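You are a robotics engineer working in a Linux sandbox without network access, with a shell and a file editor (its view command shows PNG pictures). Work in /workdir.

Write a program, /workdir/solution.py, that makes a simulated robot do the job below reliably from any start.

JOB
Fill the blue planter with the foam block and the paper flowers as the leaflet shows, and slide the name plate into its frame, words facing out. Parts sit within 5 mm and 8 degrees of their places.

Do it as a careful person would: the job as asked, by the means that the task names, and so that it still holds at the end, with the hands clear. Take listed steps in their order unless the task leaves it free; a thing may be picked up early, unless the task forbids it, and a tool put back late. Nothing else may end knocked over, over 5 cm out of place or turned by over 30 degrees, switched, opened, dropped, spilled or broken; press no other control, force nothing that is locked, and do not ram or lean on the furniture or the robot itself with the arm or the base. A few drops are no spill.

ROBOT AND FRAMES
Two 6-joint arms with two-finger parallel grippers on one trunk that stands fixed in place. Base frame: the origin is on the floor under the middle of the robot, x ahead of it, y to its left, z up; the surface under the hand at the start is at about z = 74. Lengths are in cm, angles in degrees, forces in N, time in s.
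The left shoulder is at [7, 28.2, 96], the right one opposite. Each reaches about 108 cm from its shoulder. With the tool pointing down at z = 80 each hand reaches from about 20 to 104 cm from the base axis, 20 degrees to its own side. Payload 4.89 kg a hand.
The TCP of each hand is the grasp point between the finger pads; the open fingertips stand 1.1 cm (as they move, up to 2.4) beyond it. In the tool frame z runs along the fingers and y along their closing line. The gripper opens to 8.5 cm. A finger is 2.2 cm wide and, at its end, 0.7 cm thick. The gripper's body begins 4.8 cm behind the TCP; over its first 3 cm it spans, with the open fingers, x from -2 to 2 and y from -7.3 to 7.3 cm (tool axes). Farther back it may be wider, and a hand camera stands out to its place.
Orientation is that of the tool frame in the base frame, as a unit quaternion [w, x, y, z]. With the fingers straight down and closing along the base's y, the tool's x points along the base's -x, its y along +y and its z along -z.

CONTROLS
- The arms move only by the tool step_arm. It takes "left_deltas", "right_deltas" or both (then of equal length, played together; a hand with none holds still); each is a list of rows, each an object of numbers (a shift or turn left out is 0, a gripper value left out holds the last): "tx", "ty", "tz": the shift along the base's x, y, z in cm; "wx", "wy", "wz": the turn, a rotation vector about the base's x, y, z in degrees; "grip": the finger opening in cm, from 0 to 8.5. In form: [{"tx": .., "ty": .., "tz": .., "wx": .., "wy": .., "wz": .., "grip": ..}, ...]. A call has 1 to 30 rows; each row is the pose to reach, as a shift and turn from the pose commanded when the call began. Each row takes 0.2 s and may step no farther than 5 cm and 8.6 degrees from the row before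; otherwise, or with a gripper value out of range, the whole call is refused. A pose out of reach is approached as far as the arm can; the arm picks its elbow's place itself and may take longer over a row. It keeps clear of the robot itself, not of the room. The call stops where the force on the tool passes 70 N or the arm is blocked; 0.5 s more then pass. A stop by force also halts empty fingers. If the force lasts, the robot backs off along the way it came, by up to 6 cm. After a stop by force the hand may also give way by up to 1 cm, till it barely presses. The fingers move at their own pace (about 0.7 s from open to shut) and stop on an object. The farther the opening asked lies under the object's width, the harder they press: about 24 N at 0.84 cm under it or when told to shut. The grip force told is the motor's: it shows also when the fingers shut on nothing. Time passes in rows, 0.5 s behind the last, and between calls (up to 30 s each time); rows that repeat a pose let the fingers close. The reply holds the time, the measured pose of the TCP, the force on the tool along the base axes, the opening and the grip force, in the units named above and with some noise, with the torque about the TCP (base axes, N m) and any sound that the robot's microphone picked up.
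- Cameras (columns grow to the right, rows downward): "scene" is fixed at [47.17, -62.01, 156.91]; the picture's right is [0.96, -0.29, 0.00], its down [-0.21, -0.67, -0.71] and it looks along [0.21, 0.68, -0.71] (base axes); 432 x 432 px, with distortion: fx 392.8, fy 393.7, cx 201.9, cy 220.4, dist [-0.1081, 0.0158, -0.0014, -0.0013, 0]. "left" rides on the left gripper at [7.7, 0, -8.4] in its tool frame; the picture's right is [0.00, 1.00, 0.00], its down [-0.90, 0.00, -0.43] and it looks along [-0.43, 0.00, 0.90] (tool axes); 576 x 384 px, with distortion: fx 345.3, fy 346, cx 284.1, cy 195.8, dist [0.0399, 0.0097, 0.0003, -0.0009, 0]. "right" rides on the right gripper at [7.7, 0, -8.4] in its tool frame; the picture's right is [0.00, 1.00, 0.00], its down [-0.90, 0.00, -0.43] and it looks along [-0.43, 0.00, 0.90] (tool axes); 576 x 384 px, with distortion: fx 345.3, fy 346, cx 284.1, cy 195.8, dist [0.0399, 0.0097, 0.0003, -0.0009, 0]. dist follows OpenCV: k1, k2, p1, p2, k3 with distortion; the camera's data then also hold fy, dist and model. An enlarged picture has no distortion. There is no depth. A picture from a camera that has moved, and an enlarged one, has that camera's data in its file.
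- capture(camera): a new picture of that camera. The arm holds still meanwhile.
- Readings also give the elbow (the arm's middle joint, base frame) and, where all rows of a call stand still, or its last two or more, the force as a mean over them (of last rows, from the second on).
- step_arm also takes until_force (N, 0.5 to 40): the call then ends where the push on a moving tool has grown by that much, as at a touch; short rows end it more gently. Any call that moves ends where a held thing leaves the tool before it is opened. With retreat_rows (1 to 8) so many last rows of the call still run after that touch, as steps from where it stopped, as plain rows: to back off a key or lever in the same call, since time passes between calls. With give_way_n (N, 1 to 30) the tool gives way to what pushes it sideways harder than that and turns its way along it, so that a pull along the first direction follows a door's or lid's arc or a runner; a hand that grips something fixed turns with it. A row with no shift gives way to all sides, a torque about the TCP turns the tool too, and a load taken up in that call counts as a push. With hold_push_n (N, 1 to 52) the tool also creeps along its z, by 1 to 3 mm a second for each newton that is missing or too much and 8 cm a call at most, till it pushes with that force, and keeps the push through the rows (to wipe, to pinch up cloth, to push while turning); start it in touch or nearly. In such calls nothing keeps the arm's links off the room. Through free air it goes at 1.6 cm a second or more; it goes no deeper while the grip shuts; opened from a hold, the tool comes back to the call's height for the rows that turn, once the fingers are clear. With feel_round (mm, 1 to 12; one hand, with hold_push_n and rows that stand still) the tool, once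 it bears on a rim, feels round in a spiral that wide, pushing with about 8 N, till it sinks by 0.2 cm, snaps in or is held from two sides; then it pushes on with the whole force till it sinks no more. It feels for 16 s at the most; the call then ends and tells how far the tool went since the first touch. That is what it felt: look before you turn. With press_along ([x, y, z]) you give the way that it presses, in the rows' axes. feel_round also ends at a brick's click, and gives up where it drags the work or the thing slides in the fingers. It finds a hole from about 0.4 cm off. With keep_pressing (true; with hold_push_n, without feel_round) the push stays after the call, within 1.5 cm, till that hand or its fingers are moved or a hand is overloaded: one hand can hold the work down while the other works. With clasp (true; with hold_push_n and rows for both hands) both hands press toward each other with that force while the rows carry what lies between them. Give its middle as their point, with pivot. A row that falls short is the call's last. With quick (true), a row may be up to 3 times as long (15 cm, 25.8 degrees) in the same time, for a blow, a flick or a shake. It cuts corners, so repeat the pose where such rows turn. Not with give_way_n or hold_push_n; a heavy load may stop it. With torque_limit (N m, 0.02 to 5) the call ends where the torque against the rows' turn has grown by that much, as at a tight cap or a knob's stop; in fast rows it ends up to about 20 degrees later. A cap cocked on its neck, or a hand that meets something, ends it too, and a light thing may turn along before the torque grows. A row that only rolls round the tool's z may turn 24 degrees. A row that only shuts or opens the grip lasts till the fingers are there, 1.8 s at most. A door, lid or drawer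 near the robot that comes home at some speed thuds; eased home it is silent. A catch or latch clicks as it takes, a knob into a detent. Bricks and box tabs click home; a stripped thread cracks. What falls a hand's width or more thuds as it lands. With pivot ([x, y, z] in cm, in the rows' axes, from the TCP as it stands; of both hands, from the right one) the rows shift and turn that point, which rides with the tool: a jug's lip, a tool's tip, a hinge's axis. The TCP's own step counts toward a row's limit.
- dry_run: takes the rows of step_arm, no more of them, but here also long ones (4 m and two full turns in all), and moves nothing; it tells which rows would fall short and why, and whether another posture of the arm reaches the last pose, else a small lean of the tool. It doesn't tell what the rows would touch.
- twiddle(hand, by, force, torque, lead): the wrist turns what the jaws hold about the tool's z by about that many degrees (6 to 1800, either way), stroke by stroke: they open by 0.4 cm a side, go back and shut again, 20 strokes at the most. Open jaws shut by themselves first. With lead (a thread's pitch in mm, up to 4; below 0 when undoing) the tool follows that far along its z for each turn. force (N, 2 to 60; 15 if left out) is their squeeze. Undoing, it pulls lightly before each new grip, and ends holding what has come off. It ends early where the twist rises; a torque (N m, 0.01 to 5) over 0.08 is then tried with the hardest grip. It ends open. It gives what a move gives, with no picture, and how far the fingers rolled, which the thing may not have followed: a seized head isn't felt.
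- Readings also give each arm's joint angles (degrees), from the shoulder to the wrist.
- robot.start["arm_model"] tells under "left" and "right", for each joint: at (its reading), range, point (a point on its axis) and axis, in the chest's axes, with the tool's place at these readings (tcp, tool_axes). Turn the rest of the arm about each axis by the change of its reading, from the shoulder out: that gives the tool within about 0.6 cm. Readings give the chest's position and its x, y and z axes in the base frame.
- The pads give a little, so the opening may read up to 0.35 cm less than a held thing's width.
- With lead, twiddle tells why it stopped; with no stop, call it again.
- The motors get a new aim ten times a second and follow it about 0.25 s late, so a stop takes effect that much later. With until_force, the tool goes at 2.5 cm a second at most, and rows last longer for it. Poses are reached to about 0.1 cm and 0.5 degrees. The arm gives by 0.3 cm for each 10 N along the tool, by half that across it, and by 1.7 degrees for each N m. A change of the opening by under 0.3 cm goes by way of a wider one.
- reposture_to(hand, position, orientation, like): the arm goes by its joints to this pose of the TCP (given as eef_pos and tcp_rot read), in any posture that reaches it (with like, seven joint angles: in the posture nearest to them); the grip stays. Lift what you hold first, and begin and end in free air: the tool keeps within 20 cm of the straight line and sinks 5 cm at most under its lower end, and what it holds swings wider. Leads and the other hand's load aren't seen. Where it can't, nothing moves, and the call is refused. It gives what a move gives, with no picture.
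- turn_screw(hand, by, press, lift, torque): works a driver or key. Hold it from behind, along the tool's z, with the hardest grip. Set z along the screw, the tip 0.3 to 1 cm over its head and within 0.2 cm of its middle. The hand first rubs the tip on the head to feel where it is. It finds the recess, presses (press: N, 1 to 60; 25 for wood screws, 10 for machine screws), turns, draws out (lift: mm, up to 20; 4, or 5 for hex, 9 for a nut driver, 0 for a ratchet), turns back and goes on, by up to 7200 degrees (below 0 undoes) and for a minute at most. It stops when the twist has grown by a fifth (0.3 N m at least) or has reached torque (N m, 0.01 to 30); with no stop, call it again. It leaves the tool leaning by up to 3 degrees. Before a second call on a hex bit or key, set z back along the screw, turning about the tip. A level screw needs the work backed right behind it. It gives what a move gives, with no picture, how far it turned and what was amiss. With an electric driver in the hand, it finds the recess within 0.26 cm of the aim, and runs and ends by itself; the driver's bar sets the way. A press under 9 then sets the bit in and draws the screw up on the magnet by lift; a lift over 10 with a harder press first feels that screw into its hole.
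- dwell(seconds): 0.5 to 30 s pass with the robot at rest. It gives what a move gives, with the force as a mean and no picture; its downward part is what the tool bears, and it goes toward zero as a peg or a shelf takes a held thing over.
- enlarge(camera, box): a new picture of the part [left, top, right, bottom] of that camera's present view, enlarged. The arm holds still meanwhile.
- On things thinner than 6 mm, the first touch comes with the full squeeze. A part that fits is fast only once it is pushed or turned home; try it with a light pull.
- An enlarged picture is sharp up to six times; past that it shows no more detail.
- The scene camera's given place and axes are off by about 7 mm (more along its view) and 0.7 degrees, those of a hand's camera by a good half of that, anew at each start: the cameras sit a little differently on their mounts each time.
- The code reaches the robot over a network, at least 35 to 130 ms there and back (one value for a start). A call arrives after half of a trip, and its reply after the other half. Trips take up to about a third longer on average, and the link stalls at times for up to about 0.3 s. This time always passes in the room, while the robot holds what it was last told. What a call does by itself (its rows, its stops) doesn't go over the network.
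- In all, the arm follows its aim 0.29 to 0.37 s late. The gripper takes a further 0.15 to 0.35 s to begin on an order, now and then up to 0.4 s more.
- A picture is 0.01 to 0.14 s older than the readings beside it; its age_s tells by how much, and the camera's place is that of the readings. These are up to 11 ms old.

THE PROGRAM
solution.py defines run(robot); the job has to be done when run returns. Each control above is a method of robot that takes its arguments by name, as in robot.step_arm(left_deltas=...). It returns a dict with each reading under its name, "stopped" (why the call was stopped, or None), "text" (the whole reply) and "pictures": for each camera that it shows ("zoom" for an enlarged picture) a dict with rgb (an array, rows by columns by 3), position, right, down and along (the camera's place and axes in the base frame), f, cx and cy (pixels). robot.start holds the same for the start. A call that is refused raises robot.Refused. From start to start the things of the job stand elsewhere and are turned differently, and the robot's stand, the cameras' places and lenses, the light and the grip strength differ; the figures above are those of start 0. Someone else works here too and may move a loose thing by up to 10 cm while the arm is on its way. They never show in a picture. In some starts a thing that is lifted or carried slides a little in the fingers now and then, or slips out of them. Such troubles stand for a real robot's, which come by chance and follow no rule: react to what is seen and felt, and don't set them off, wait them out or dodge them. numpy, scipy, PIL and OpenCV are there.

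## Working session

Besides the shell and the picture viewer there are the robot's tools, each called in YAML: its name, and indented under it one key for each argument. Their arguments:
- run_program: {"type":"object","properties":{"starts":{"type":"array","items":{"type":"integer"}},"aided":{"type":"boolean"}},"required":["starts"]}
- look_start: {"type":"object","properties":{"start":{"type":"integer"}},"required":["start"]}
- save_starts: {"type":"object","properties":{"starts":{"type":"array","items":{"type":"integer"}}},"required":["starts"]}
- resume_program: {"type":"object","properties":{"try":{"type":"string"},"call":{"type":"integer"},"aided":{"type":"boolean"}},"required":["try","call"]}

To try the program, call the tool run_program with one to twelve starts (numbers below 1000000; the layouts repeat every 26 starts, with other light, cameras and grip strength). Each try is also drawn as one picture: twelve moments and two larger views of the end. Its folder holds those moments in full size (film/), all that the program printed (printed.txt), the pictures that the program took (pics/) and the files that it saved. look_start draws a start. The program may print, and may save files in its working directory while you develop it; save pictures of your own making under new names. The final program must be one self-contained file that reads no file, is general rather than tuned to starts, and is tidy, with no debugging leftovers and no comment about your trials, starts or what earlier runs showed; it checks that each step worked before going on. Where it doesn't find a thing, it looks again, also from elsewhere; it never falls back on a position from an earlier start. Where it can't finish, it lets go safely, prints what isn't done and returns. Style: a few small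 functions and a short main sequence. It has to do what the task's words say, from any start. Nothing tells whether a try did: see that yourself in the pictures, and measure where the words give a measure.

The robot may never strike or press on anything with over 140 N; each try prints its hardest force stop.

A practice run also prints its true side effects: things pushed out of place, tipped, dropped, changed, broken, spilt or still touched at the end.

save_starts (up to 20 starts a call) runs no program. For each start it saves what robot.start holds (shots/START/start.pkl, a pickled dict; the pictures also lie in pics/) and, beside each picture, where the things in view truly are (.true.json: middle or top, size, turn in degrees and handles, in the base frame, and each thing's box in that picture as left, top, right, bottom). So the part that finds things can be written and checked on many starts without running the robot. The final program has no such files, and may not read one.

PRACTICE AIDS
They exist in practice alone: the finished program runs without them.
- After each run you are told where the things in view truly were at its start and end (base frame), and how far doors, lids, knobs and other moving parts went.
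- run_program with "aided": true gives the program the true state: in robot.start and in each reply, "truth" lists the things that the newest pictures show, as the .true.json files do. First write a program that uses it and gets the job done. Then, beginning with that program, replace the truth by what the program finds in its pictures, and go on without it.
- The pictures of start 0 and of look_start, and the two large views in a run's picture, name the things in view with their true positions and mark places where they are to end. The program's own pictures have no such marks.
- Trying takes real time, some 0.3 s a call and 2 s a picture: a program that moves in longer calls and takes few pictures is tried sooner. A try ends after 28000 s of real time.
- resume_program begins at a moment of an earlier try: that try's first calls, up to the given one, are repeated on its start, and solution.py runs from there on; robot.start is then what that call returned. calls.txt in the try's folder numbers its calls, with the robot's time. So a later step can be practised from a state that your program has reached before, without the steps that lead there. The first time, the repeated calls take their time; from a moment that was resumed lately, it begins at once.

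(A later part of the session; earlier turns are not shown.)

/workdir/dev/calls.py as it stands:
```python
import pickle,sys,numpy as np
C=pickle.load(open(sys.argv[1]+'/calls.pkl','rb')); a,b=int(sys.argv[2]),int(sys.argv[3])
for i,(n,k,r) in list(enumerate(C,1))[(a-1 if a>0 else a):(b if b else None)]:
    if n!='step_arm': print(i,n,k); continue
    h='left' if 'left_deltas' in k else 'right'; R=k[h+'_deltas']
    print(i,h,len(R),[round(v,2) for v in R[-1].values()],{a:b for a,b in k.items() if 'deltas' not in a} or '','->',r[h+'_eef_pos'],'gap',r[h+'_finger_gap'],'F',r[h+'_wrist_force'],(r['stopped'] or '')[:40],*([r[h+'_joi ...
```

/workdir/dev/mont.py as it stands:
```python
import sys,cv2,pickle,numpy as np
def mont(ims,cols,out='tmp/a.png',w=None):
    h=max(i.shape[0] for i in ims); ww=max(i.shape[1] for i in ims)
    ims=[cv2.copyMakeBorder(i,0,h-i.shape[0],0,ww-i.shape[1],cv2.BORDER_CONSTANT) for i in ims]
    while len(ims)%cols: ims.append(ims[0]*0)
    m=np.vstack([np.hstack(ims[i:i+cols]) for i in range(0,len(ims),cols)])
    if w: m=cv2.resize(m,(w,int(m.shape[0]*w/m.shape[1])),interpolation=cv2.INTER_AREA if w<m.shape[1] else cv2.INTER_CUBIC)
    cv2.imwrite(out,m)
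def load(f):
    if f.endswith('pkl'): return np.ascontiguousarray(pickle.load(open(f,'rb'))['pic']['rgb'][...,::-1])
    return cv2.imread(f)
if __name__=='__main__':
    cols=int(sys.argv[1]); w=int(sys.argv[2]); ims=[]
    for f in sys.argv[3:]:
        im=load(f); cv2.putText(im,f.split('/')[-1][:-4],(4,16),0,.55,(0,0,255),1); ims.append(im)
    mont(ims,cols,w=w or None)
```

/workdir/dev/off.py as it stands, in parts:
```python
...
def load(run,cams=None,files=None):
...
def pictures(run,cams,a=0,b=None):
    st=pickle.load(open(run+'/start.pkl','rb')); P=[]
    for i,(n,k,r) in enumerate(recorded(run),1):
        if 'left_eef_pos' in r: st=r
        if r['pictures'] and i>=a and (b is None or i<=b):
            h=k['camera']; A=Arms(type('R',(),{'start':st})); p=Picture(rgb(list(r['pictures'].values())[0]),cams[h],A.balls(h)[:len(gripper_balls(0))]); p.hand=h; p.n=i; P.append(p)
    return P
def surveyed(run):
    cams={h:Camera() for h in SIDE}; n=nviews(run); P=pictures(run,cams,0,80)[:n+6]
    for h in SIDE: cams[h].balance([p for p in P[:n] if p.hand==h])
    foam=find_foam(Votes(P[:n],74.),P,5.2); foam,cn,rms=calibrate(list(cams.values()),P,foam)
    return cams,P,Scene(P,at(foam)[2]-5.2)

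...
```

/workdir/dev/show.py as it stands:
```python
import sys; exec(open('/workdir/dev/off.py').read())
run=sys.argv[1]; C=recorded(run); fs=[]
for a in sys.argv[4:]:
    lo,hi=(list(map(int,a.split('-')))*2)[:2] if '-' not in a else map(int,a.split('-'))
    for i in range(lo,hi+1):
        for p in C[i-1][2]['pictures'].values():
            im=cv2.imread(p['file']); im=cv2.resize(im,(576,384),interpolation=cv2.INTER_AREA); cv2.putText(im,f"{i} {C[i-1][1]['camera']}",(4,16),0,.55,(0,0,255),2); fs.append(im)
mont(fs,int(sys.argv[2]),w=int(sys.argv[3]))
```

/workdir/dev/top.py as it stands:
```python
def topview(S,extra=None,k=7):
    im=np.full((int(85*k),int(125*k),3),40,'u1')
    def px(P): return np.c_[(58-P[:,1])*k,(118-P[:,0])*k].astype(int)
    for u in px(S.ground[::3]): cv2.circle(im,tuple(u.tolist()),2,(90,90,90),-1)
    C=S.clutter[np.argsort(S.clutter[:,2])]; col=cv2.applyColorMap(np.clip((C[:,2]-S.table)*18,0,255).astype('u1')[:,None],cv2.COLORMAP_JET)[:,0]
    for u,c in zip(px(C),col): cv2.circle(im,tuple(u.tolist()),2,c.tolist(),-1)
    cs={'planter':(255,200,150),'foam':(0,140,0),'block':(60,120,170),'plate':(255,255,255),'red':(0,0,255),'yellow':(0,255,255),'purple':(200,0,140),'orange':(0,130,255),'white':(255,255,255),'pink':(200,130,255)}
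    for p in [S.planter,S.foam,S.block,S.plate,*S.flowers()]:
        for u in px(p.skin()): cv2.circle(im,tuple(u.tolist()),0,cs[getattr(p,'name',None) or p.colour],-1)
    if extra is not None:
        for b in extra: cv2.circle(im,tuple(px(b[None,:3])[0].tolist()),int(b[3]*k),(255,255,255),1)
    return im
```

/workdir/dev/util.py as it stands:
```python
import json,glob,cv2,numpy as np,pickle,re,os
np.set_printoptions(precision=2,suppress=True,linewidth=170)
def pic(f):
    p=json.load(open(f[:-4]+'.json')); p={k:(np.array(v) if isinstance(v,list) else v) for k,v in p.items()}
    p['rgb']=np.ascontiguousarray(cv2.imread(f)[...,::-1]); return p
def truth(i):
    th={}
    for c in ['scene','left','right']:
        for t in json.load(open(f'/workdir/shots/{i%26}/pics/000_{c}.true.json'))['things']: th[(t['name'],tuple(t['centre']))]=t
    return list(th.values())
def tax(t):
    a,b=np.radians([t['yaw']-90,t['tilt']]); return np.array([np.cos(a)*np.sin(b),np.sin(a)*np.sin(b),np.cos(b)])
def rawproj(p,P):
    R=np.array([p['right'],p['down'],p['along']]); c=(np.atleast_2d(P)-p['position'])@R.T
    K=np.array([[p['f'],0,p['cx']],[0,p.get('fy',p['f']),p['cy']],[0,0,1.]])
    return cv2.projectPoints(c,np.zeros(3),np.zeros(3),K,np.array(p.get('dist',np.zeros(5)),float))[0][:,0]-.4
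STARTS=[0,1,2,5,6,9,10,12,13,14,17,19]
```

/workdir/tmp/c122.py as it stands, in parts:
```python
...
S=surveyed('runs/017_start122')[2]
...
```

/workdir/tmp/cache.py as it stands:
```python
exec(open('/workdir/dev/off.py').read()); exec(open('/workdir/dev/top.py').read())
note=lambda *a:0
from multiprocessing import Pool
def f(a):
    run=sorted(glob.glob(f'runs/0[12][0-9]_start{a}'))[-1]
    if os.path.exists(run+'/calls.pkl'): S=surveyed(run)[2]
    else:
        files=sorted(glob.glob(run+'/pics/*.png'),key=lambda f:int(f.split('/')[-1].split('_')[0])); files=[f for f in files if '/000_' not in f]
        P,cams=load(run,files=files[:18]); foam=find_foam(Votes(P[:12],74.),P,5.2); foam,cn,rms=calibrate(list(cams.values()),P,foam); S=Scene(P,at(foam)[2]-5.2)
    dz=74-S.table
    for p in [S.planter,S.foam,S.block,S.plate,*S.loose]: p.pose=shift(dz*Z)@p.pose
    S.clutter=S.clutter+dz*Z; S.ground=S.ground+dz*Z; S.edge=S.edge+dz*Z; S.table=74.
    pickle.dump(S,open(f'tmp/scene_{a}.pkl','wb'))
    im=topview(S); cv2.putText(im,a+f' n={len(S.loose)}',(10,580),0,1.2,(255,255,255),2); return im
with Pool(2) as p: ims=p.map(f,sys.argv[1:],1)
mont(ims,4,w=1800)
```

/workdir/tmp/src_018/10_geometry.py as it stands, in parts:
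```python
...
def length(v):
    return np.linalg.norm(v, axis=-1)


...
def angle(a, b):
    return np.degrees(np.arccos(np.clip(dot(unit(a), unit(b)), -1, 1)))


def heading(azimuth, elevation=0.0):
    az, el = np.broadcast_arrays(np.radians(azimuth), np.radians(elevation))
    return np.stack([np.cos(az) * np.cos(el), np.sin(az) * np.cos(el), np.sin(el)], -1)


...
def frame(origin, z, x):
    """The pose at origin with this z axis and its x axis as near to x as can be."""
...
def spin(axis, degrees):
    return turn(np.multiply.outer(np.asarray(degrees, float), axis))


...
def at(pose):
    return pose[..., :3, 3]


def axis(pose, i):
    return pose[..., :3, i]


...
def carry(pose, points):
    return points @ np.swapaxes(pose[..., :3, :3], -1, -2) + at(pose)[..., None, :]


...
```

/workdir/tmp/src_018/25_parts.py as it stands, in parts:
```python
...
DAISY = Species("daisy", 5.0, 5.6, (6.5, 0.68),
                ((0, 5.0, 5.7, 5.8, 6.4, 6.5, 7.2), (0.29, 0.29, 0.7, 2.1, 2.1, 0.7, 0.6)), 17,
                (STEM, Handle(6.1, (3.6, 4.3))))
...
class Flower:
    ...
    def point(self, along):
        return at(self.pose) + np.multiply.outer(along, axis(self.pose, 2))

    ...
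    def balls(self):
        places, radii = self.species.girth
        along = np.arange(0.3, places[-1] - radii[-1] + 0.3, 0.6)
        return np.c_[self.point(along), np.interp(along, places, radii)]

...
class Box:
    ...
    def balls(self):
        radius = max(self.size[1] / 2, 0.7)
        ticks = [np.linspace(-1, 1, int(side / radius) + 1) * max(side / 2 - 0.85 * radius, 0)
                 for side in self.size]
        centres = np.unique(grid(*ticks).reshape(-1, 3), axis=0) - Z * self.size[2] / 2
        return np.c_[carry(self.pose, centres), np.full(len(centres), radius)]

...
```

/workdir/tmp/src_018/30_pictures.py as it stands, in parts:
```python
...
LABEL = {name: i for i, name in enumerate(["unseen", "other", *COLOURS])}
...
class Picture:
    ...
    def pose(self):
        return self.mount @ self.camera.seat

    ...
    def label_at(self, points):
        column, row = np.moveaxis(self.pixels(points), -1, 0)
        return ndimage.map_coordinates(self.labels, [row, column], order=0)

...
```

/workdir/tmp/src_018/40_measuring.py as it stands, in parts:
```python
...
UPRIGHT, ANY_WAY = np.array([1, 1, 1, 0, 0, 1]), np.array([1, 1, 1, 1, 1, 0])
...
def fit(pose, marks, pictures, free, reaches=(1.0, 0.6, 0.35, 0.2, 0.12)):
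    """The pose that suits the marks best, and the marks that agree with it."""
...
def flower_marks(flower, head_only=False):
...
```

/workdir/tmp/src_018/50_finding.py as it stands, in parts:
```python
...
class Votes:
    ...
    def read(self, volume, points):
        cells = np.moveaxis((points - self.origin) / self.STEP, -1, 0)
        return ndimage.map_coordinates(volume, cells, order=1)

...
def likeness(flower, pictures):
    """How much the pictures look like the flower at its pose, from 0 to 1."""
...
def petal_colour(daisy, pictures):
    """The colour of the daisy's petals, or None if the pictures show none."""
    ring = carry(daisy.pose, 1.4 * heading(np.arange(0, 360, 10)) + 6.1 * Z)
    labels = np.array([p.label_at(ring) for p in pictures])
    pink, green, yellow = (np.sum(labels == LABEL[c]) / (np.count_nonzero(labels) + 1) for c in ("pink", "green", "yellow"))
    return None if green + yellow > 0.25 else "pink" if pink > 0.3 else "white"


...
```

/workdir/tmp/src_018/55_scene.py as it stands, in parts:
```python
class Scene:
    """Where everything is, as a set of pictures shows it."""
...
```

View /workdir/tmp/a.png

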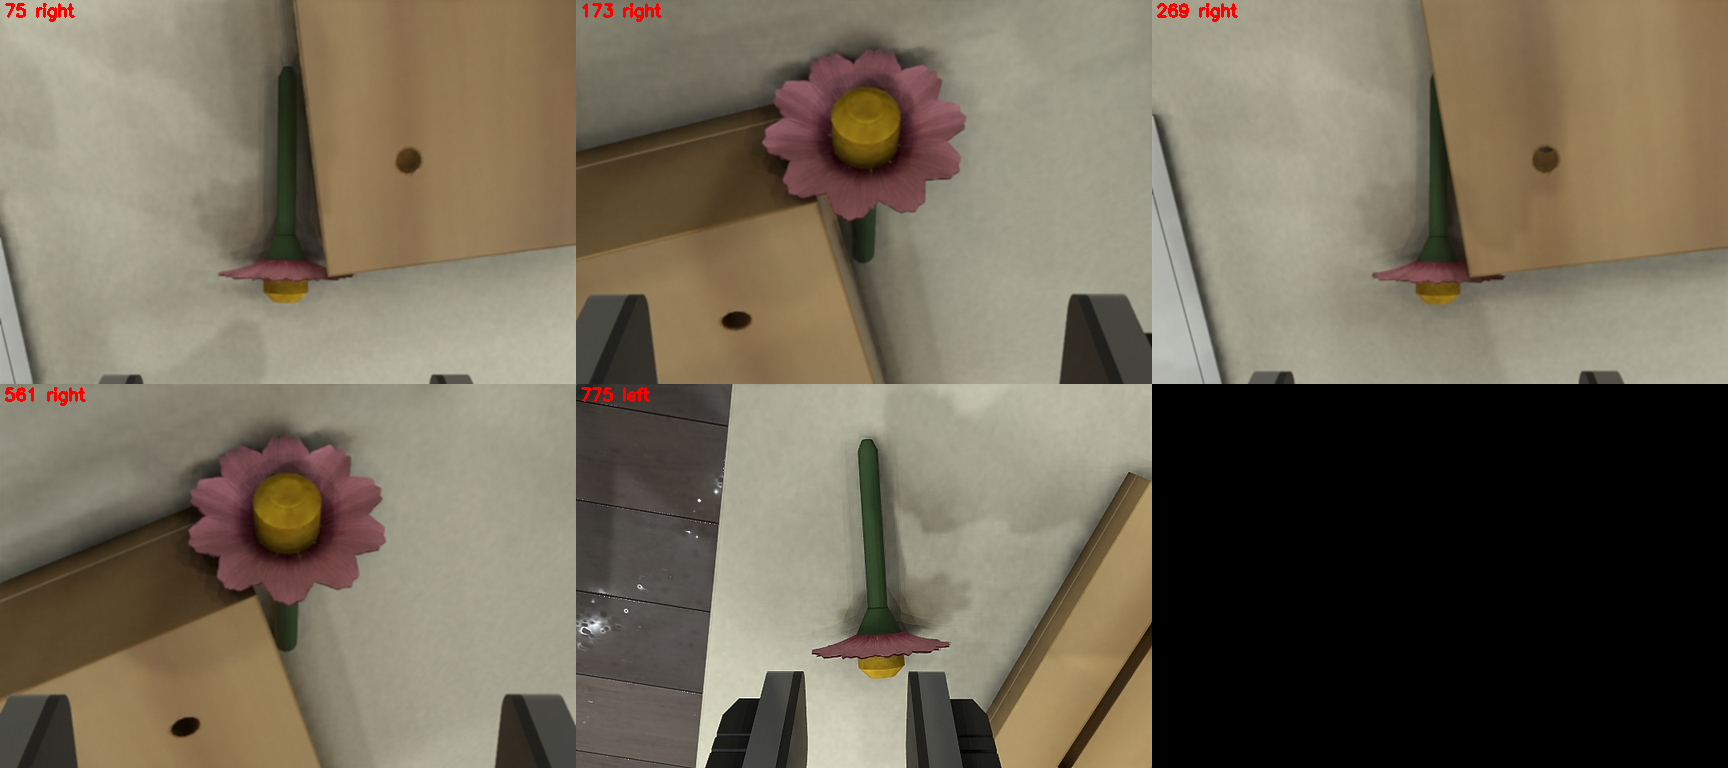

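```bash
cd /workdir; cat > tmp/b4.py <<'P'
exec(open('/workdir/dev/off.py').read())
note=lambda *a:0
import json
def blockview(S,T,pad=11):
    ims=[]
    for t in T:
        if t['name']!='stem block': continue
        c=np.array(t['centre'][:2]); k=18; im=np.zeros((2*pad*k,2*pad*k,3),'u1')
        px=lambda p:tuple(((pad-(np.array(p[:2])-c)[::-1])*k).round().astype(int).tolist())
        C=S.clutter[(abs(S.clutter[:,:2]-c)<pad).all(1)]
        for p in C[np.argsort(C[:,2])]:
            col=cv2.applyColorMap(np.uint8([[np.clip((p[2]-S.table)*45,0,255)]]),cv2.COLORMAP_JET)[0,0].tolist(); cv2.circle(im,px(p),4,col,-1)
        b=carry(frame([*c,0],Z,heading(t['turn'])),np.array([[-1,-1,0],[1,-1,0],[1,1,0],[-1,1,0]])*[t['size'][0]/2,t['size'][1]/2,0])
        cv2.polylines(im,[np.array([px(p) for p in b])],True,(255,255,255),1)
        for f in S.loose:
            for b in f.balls(): cv2.circle(im,px(b),int(b[3]*k),(0,255,0),1)
        ims.append(im)
    return ims
def truth(st):
    T={}
    for f in glob.glob(f'shots/{st%26}/pics/*.true.json'):
        J=json.load(open(f)); J=J if isinstance(J,list) else J.get('things',J)
        for t in J: T[(t['name'],tuple(t['centre']))]=t
    return list(T.values())
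if __name__=='__main__':
    print([t for t in truth(18) if t['name']=='stem block'])
P
python3 tmp/b4.py; python3 dev/calls.py runs/018_start133 178 184 | cut -c1-200;  python3 dev/show.py runs/018_start133 3 1728 175-182 410-418
```

```text
[{'name': 'stem block', 'centre': [75.8, 32.0, 76.2], 'size': [13.0, 13.0, 4.4], 'yaw': -90.0, 'tilt': 0, 'foot_top_z': [74.0, 78.4], 'box': [171, 185, 308, 310]}, {'name': 'stem block', 'centre': [83.0, -19.0, 75.7], 'size': [14.0, 13.0, 3.4], 'yaw': -81.0, 'tilt': 0, 'foot_top_z': [74.0, 77.4]}]
178 left 19 [13.67, 4.21, -8.35, 20.63, 1.76, -61.72]  -> [90.79, 10.23, 86.13] gap 6.32 F [0.4, -0.6, 0.6] 
179 enlarge {'camera': 'left', 'box': [0, 57, 338, 283]}
180 left 2 [-0.04, 0.07, -0.01, 0.0, 0.0, 0.0]  -> [90.71, 10.25, 86.19] gap 6.32 F [0.4, -0.4, 1.3] 
181 left 16 [1.16, 0.32, -6.92, 0.0, 0.0, 0.0] {'until_force': 4} -> [92.0, 10.68, 79.17] gap 6.32 F [0.0, -0.4, 0.3] 
182 left 6 [0.15, 0.04, -0.98, 0.0, 0.0, 0.0] {'until_force': 4} -> [92.11, 10.69, 78.89] gap 6.32 F [0.8, 0.8, 2.1] stopped in row 5 (left hand): the force 
183 left 2 [0.0, 0.0, 0.2, 0.0, 0.0, 0.0]  -> [92.07, 10.74, 79.05] gap 6.32 F [-0.4, 0.4, -0.2] 
184 left 15 [-1.29, -0.37, 7.89, 0.0, 0.0, 0.0]  -> [90.67, 10.29, 86.93] gap 6.32 F [0.3, 0.6, 0.2] 
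```

View /workdir/tmp/a.png

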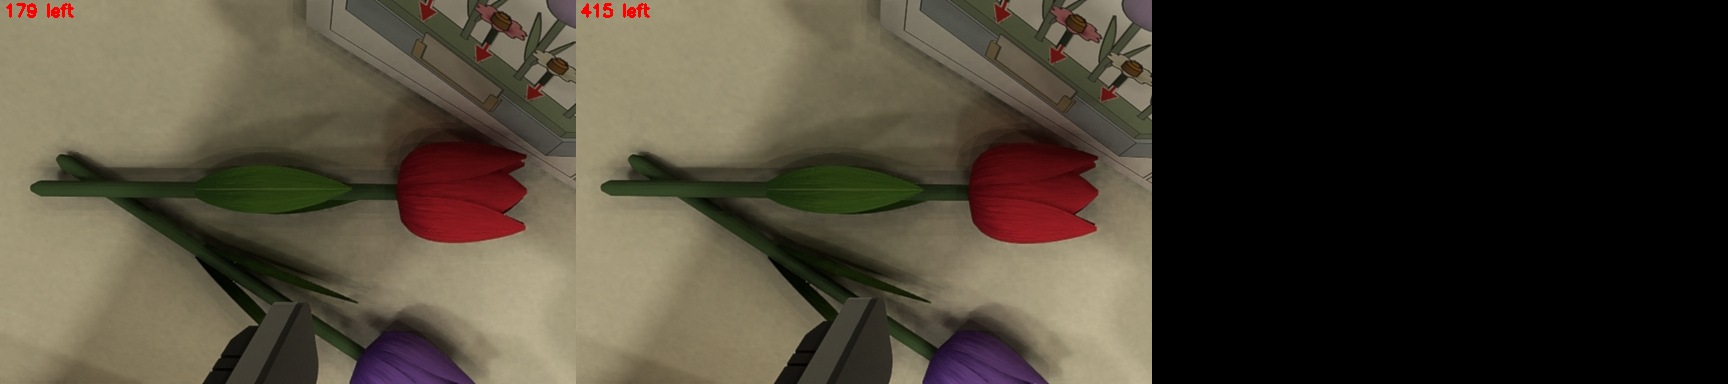

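```bash
cd /workdir; sed -i "s/t\['turn'\]/t['yaw']/" tmp/b4.py; python3 - <<'P'
import json,glob
names=set()
for f in glob.glob('/workdir/shots/*/pics/*.true.json'):
    J=json.load(open(f)); J=J if isinstance(J,list) else J.get('things',J)
    names|={t['name'] for t in J}
print(names)
P
timeout 500 python3 tmp/cache.py 142 148 130 133 136 137 143 147 149 150 151 154; cp tmp/a.png tmp/b.png; cat > tmp/b5.py <<'P'
exec(open('/workdir/tmp/b4.py').read().split("if __name__")[0])
ims=[]
for a in (148,133,142,130,136,137,143,147,149,150):
    S=pickle.load(open(f'tmp/scene_{a}.pkl','rb')); ims+=blockview(S,truth(a))
mont(ims,5,w=1800)
P
python3 tmp/b5.py
```

```text
{'blue planter', 'leaflet', 'red crepe tulip', 'black shafted roller', 'orange crepe tulip', 'white crepe daisy', 'yellow crepe tulip', 'slotted block', 'roller block', 'purple crepe tulip', 'brass bush', 'silver shafted roller', 'pink crepe daisy', 'name plate', 'stem block', 'dry foam block'}
```

View /workdir/tmp/a.png

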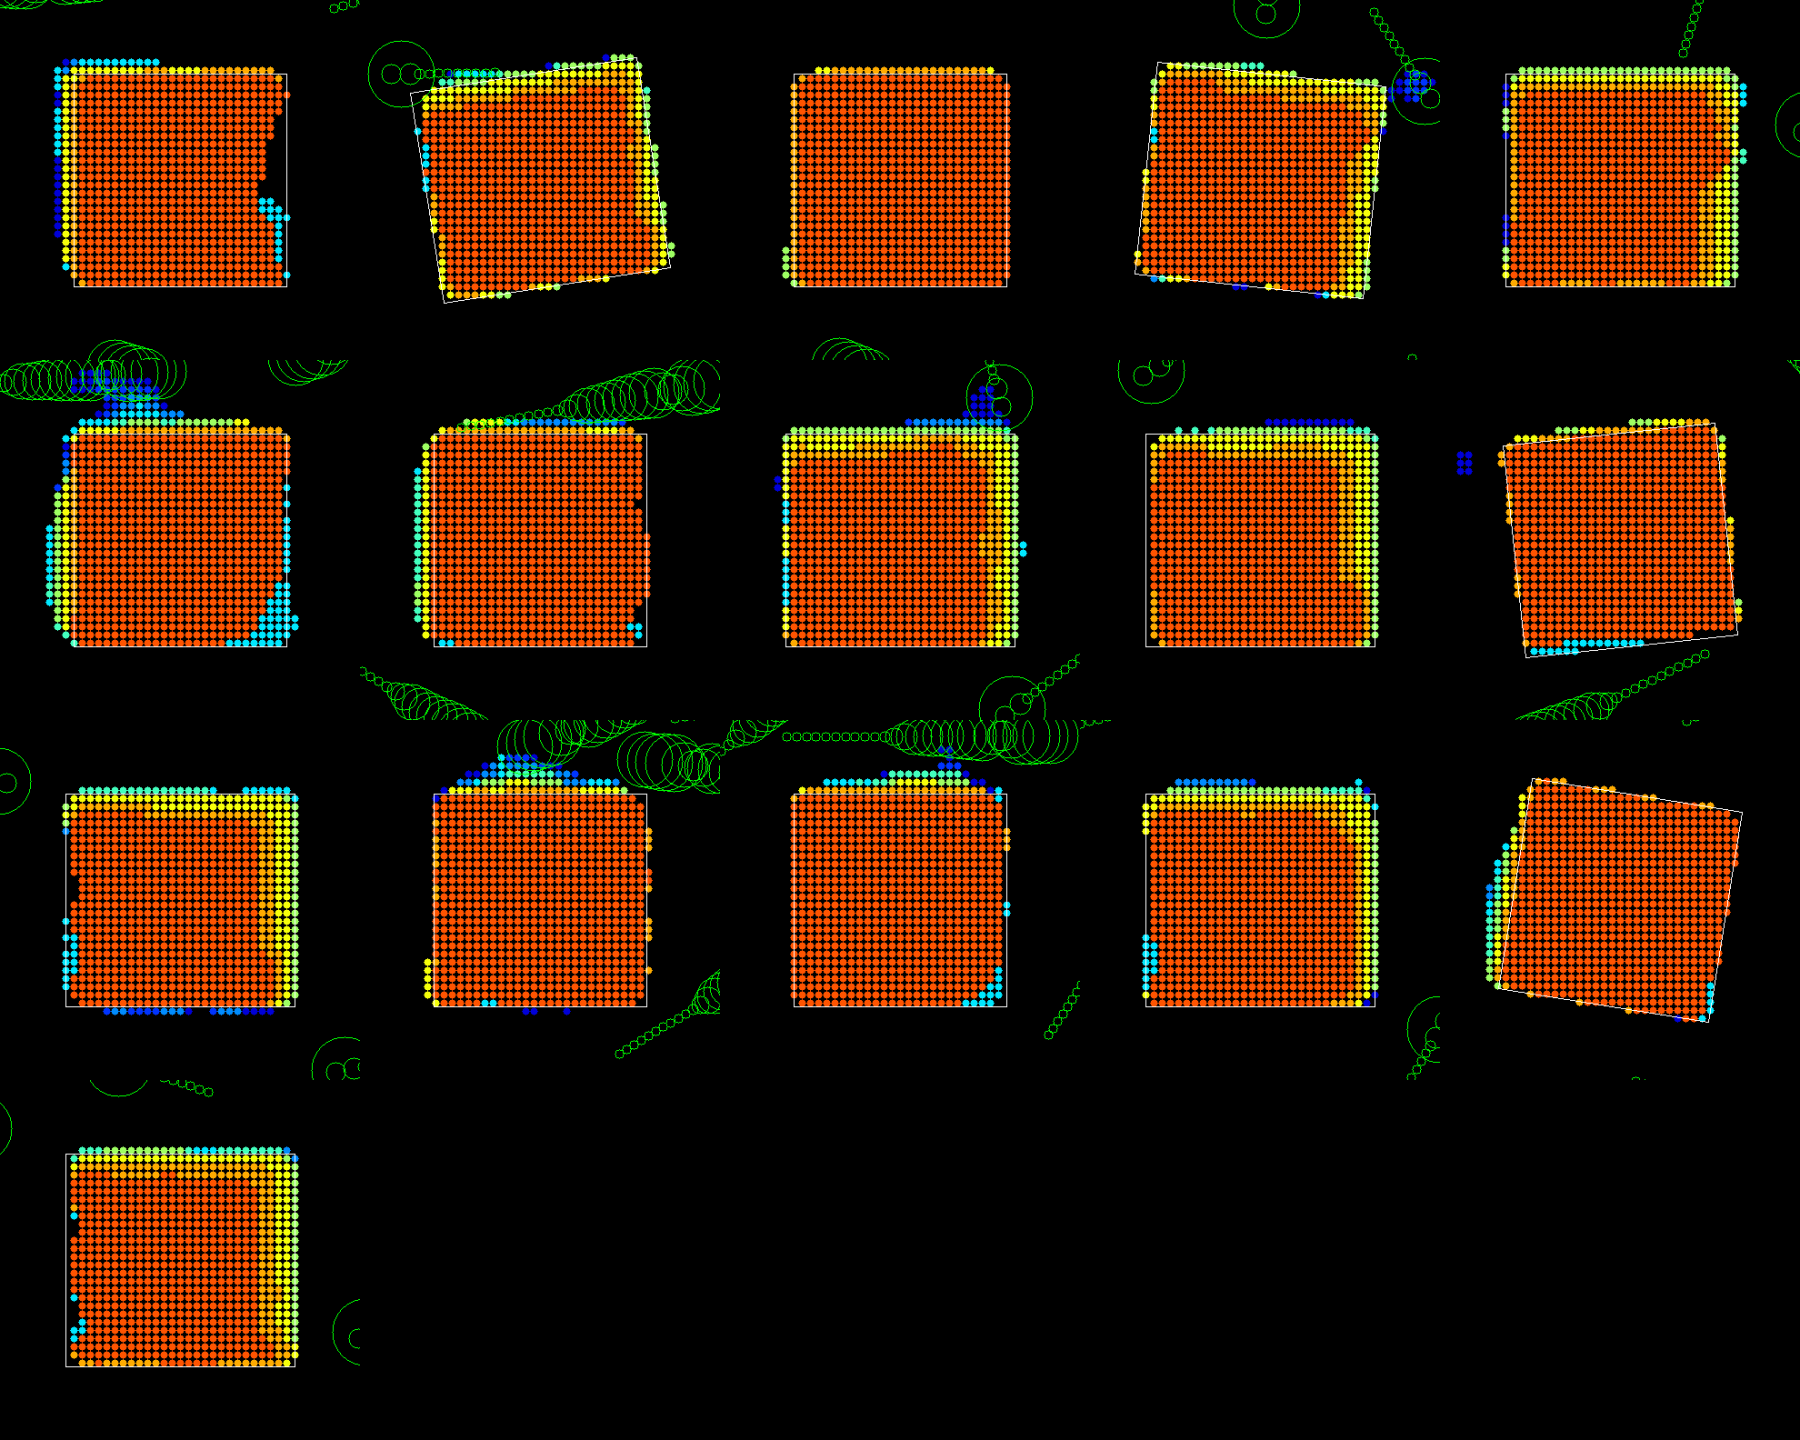

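View /workdir/tmp/b.png

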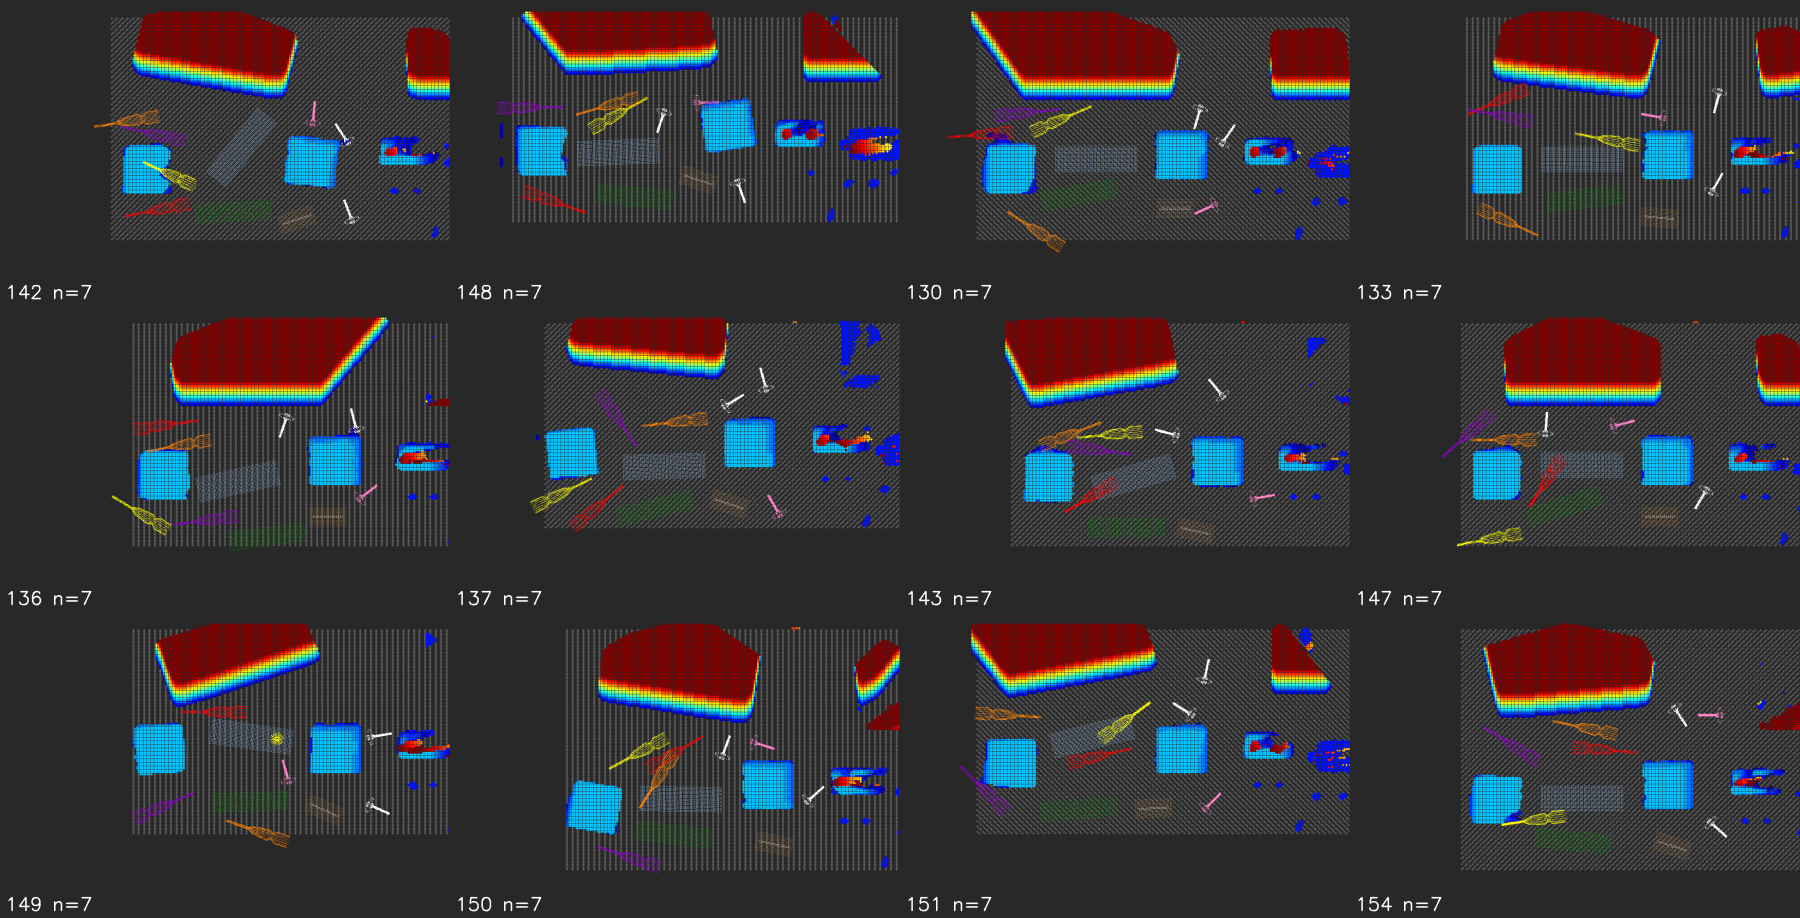

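```bash
cd /workdir; cat > tmp/b6.py <<'P'
exec(open('/workdir/tmp/b4.py').read().split("if __name__")[0])
for st in range(26): print(st,[(t['centre'],t['size'],t['yaw'],t['tilt'],t['foot_top_z']) for t in truth(st) if t['name']=='leaflet'])
P
python3 tmp/b6.py | head -8; grep -v "measure\|best\|undone" runs/018_start149/log.txt | cut -c1-200 | grep -A6 "pick pink" | head -30;  python3 dev/show.py runs/018_start149 3 1728 835-865 | tail -1
```

```text
0 []
1 []
2 []
3 []
4 []
5 []
6 []
7 []
[347] pick pink daisy left 0.82 tool z [ 0.17 -0.11 -0.98] grasp [1.69 0.   4.14] [-0.91  0.   -0.41]
[355] gap 0.58 [ 0.01  0.05 -0.01]
[356] TROUBLE the pink daisy slipped out of the fingers
[400] scene 74.03 planter [ 83.41 -11.99  78.59] -97.8 foam [ 83.41 -11.99  79.99] [0, 1, 2, 3, 4]
[400] loose white daisy [ 83.7 -47.3  75.4]
[404] pick white daisy right -1.1 tool z [ 0.01 -0.13 -0.99] grasp [1.69 0.   4.14] [-0.91  0.   -0.41]
[413] gap 0.61 [ 0.02  0.08 -0.02]
```

View /workdir/tmp/a.png

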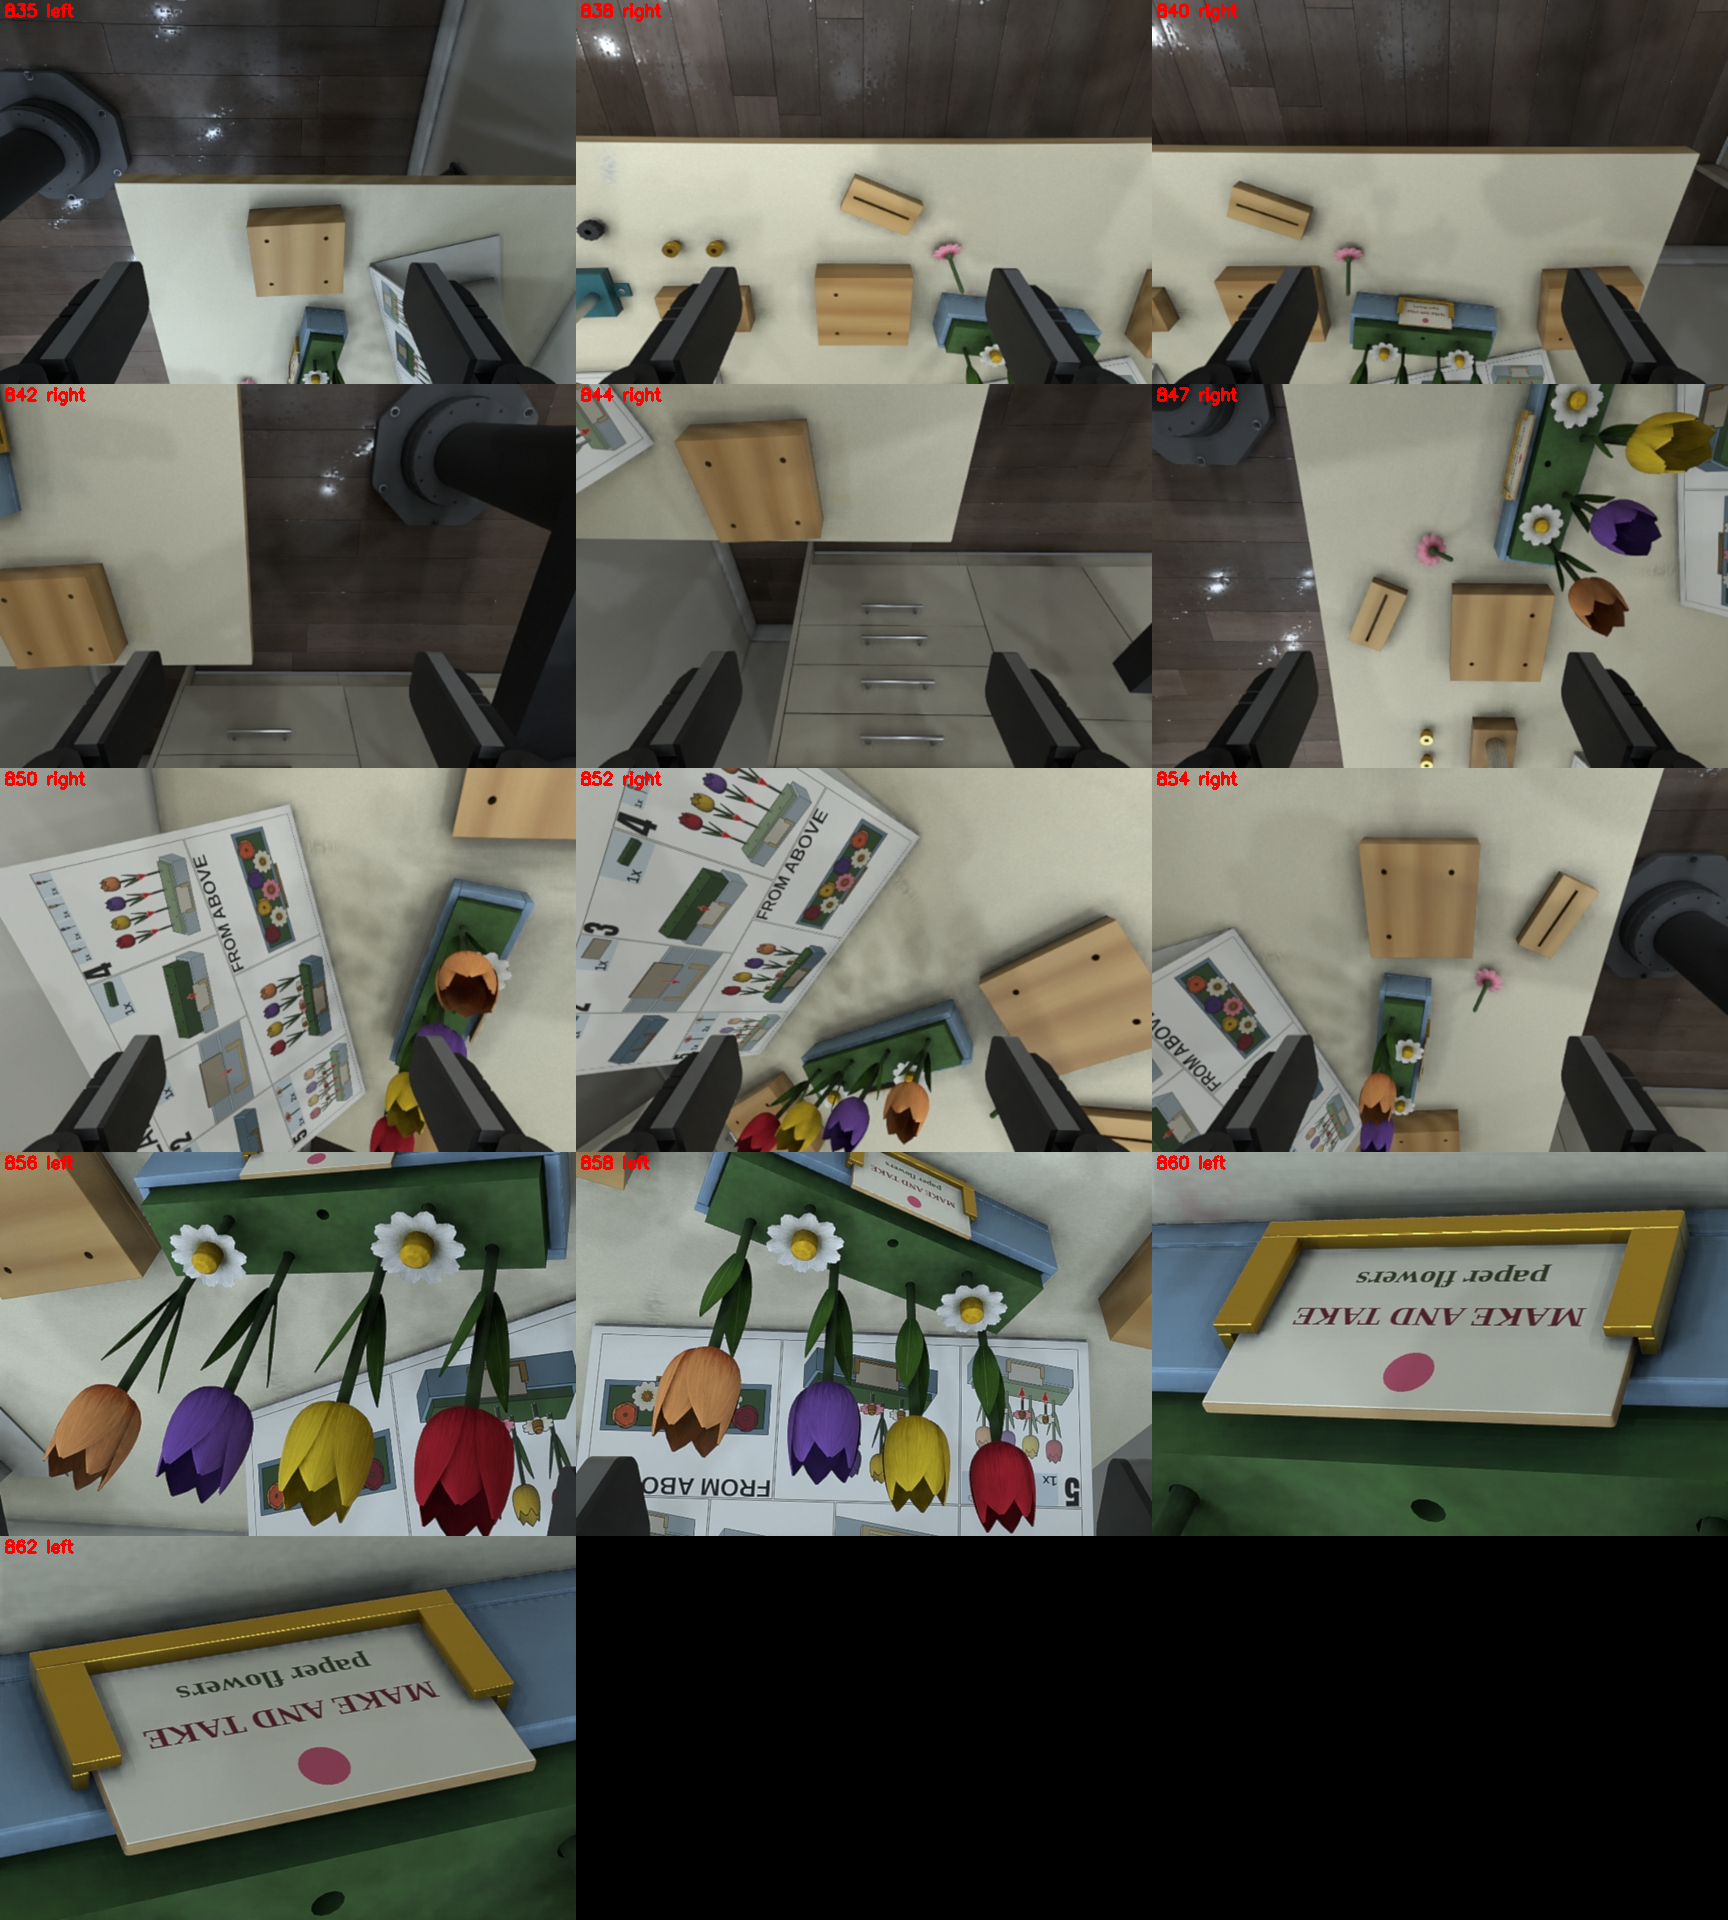

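```bash
cd /workdir; cat > tmp/b7.py <<'P'
exec(open('/workdir/dev/off.py').read())
np.set_printoptions(precision=2,suppress=True,linewidth=220)
note=lambda *a:0
run='runs/018_start149'
cams,P,S=surveyed(run)
Q=pictures(run,cams,357,400); print(len(Q))
def confirmed(guesses, pictures):
    found = []
    for flower in guesses:
        g=flower.pose.copy(); l0=likeness(flower,pictures)
        flower.pose,ag = fit(flower.pose, flower_marks(flower), pictures, ANY_WAY)
        if flower.species is DAISY:
            flower.colour = petal_colour(flower, pictures)
            if length(flower.point(3.65)-[71.6,-22.5,77.4])<5: print('guess',at(g),axis(g,2),round(l0,2),'fit',at(flower.pose),axis(flower.pose,2),len(ag),flower.colour,round(likeness(flower,pictures),2))
        found.append((likeness(flower, pictures), flower))
    return [flower for score, flower in sorted(found, key=lambda pair: -pair[0]) if score > 0.3]
S.planter.pose=S.planter.pose@spin(Z,180)
S2=Scene(Q,S.table,None); print([str(f) for f in S2.loose],list(S2.planted))
pickle.dump((Q,S2),open('tmp/q149.pkl','wb'))
P
python3 tmp/b7.py
```

```text
18
guess [ 75.59 -23.    74.12] [-0.96  0.    0.29] 0.0 fit [ 74.3  -22.88  75.67] [-0.98 -0.03 -0.21] 25 white 0.0
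guess [ 70.73 -23.19  74.8 ] [0.33 0.23 0.91] 0.0 fit [ 70.49 -22.96  74.77] [0.38 0.16 0.91] 123 white 0.0
guess [ 72.6  -21.88  79.91] [-0.33 -0.23 -0.91] 0.1 fit [ 72.96 -21.95  80.59] [-0.39 -0.16 -0.91] 171 pink 0.13
['white daisy'] [0, 1, 2, 3, 4]
```

```bash
cd /workdir; cat > tmp/b8.py <<'P'
exec(open('/workdir/dev/off.py').read())
np.set_printoptions(precision=2,suppress=True,linewidth=220)
Q,S=pickle.load(open('tmp/q149.pkl','rb'))
flower=Flower(DAISY,'pink',frame([72.96,-21.95,80.59],np.array([-0.39,-0.16,-0.91]),X))
names=list(LABEL)
for p in Q:
    sl=angle(p.eye-flower.point(6.5),axis(flower.pose,2))
    f=lambda pts:''.join(names[l][0] if names[l]!='pink' else 'k' for l in p.label_at(pts))
    print(p.n,round(sl),f(flower.point(np.arange(0.4,5.4,0.3))),f(carry(flower.pose, 0.55 * heading(np.arange(0, 360, 60)) + 5.5 * Z)),f(flower.point(np.r_[-1.0, -0.7, 7.5, 8.0])))
P
python3 tmp/b8.py
```

```text
361 119 uuuuuuuuuuuuuuuuu uuuuuu uuuu
363 121 uuuuuuuuuuuuuuuuu uuuuuu uuuu
365 130 gggggggguuuuuuuug ouugok ttko
367 148 ggggggggggggggggg ogkggo ttkk
370 152 uuuuuuuuuuuuuuuuu uuuuuu uuuu
373 143 uuuuuuuuuuuuuuuuu uuuuuu uuuu
375 143 uuuuuuuuuuuuuuuuu uuuuuu uuuu
377 131 uuuuuuuuuuuuooooo oookoo uukk
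380 117 uuuuuuuuuuuuuuuuu uuuuuu uuot
382 120 ggggggggggggggggg gtogoo ppko
384 132 uuuuuuuuuuuuuuuuu uuuuuu uuuu
386 154 uuuuuuuuuuuuuuuuu uuuuuu uuuu
389 159 ggggggggggggggggg gkogoo ttok
392 154 uuuuuuuuuuuuuuuuu uuuuuu uuuu
394 150 ggggggggggggggggg oookgo ttkk
396 132 ggggggggggggggggg ooooto ttkk
398 137 uuuuuuuuuuuuuuuuu uuuuuu uuuu
400 139 uuuuuuuuuuuuuuuuu uuuuuu uuuu
```

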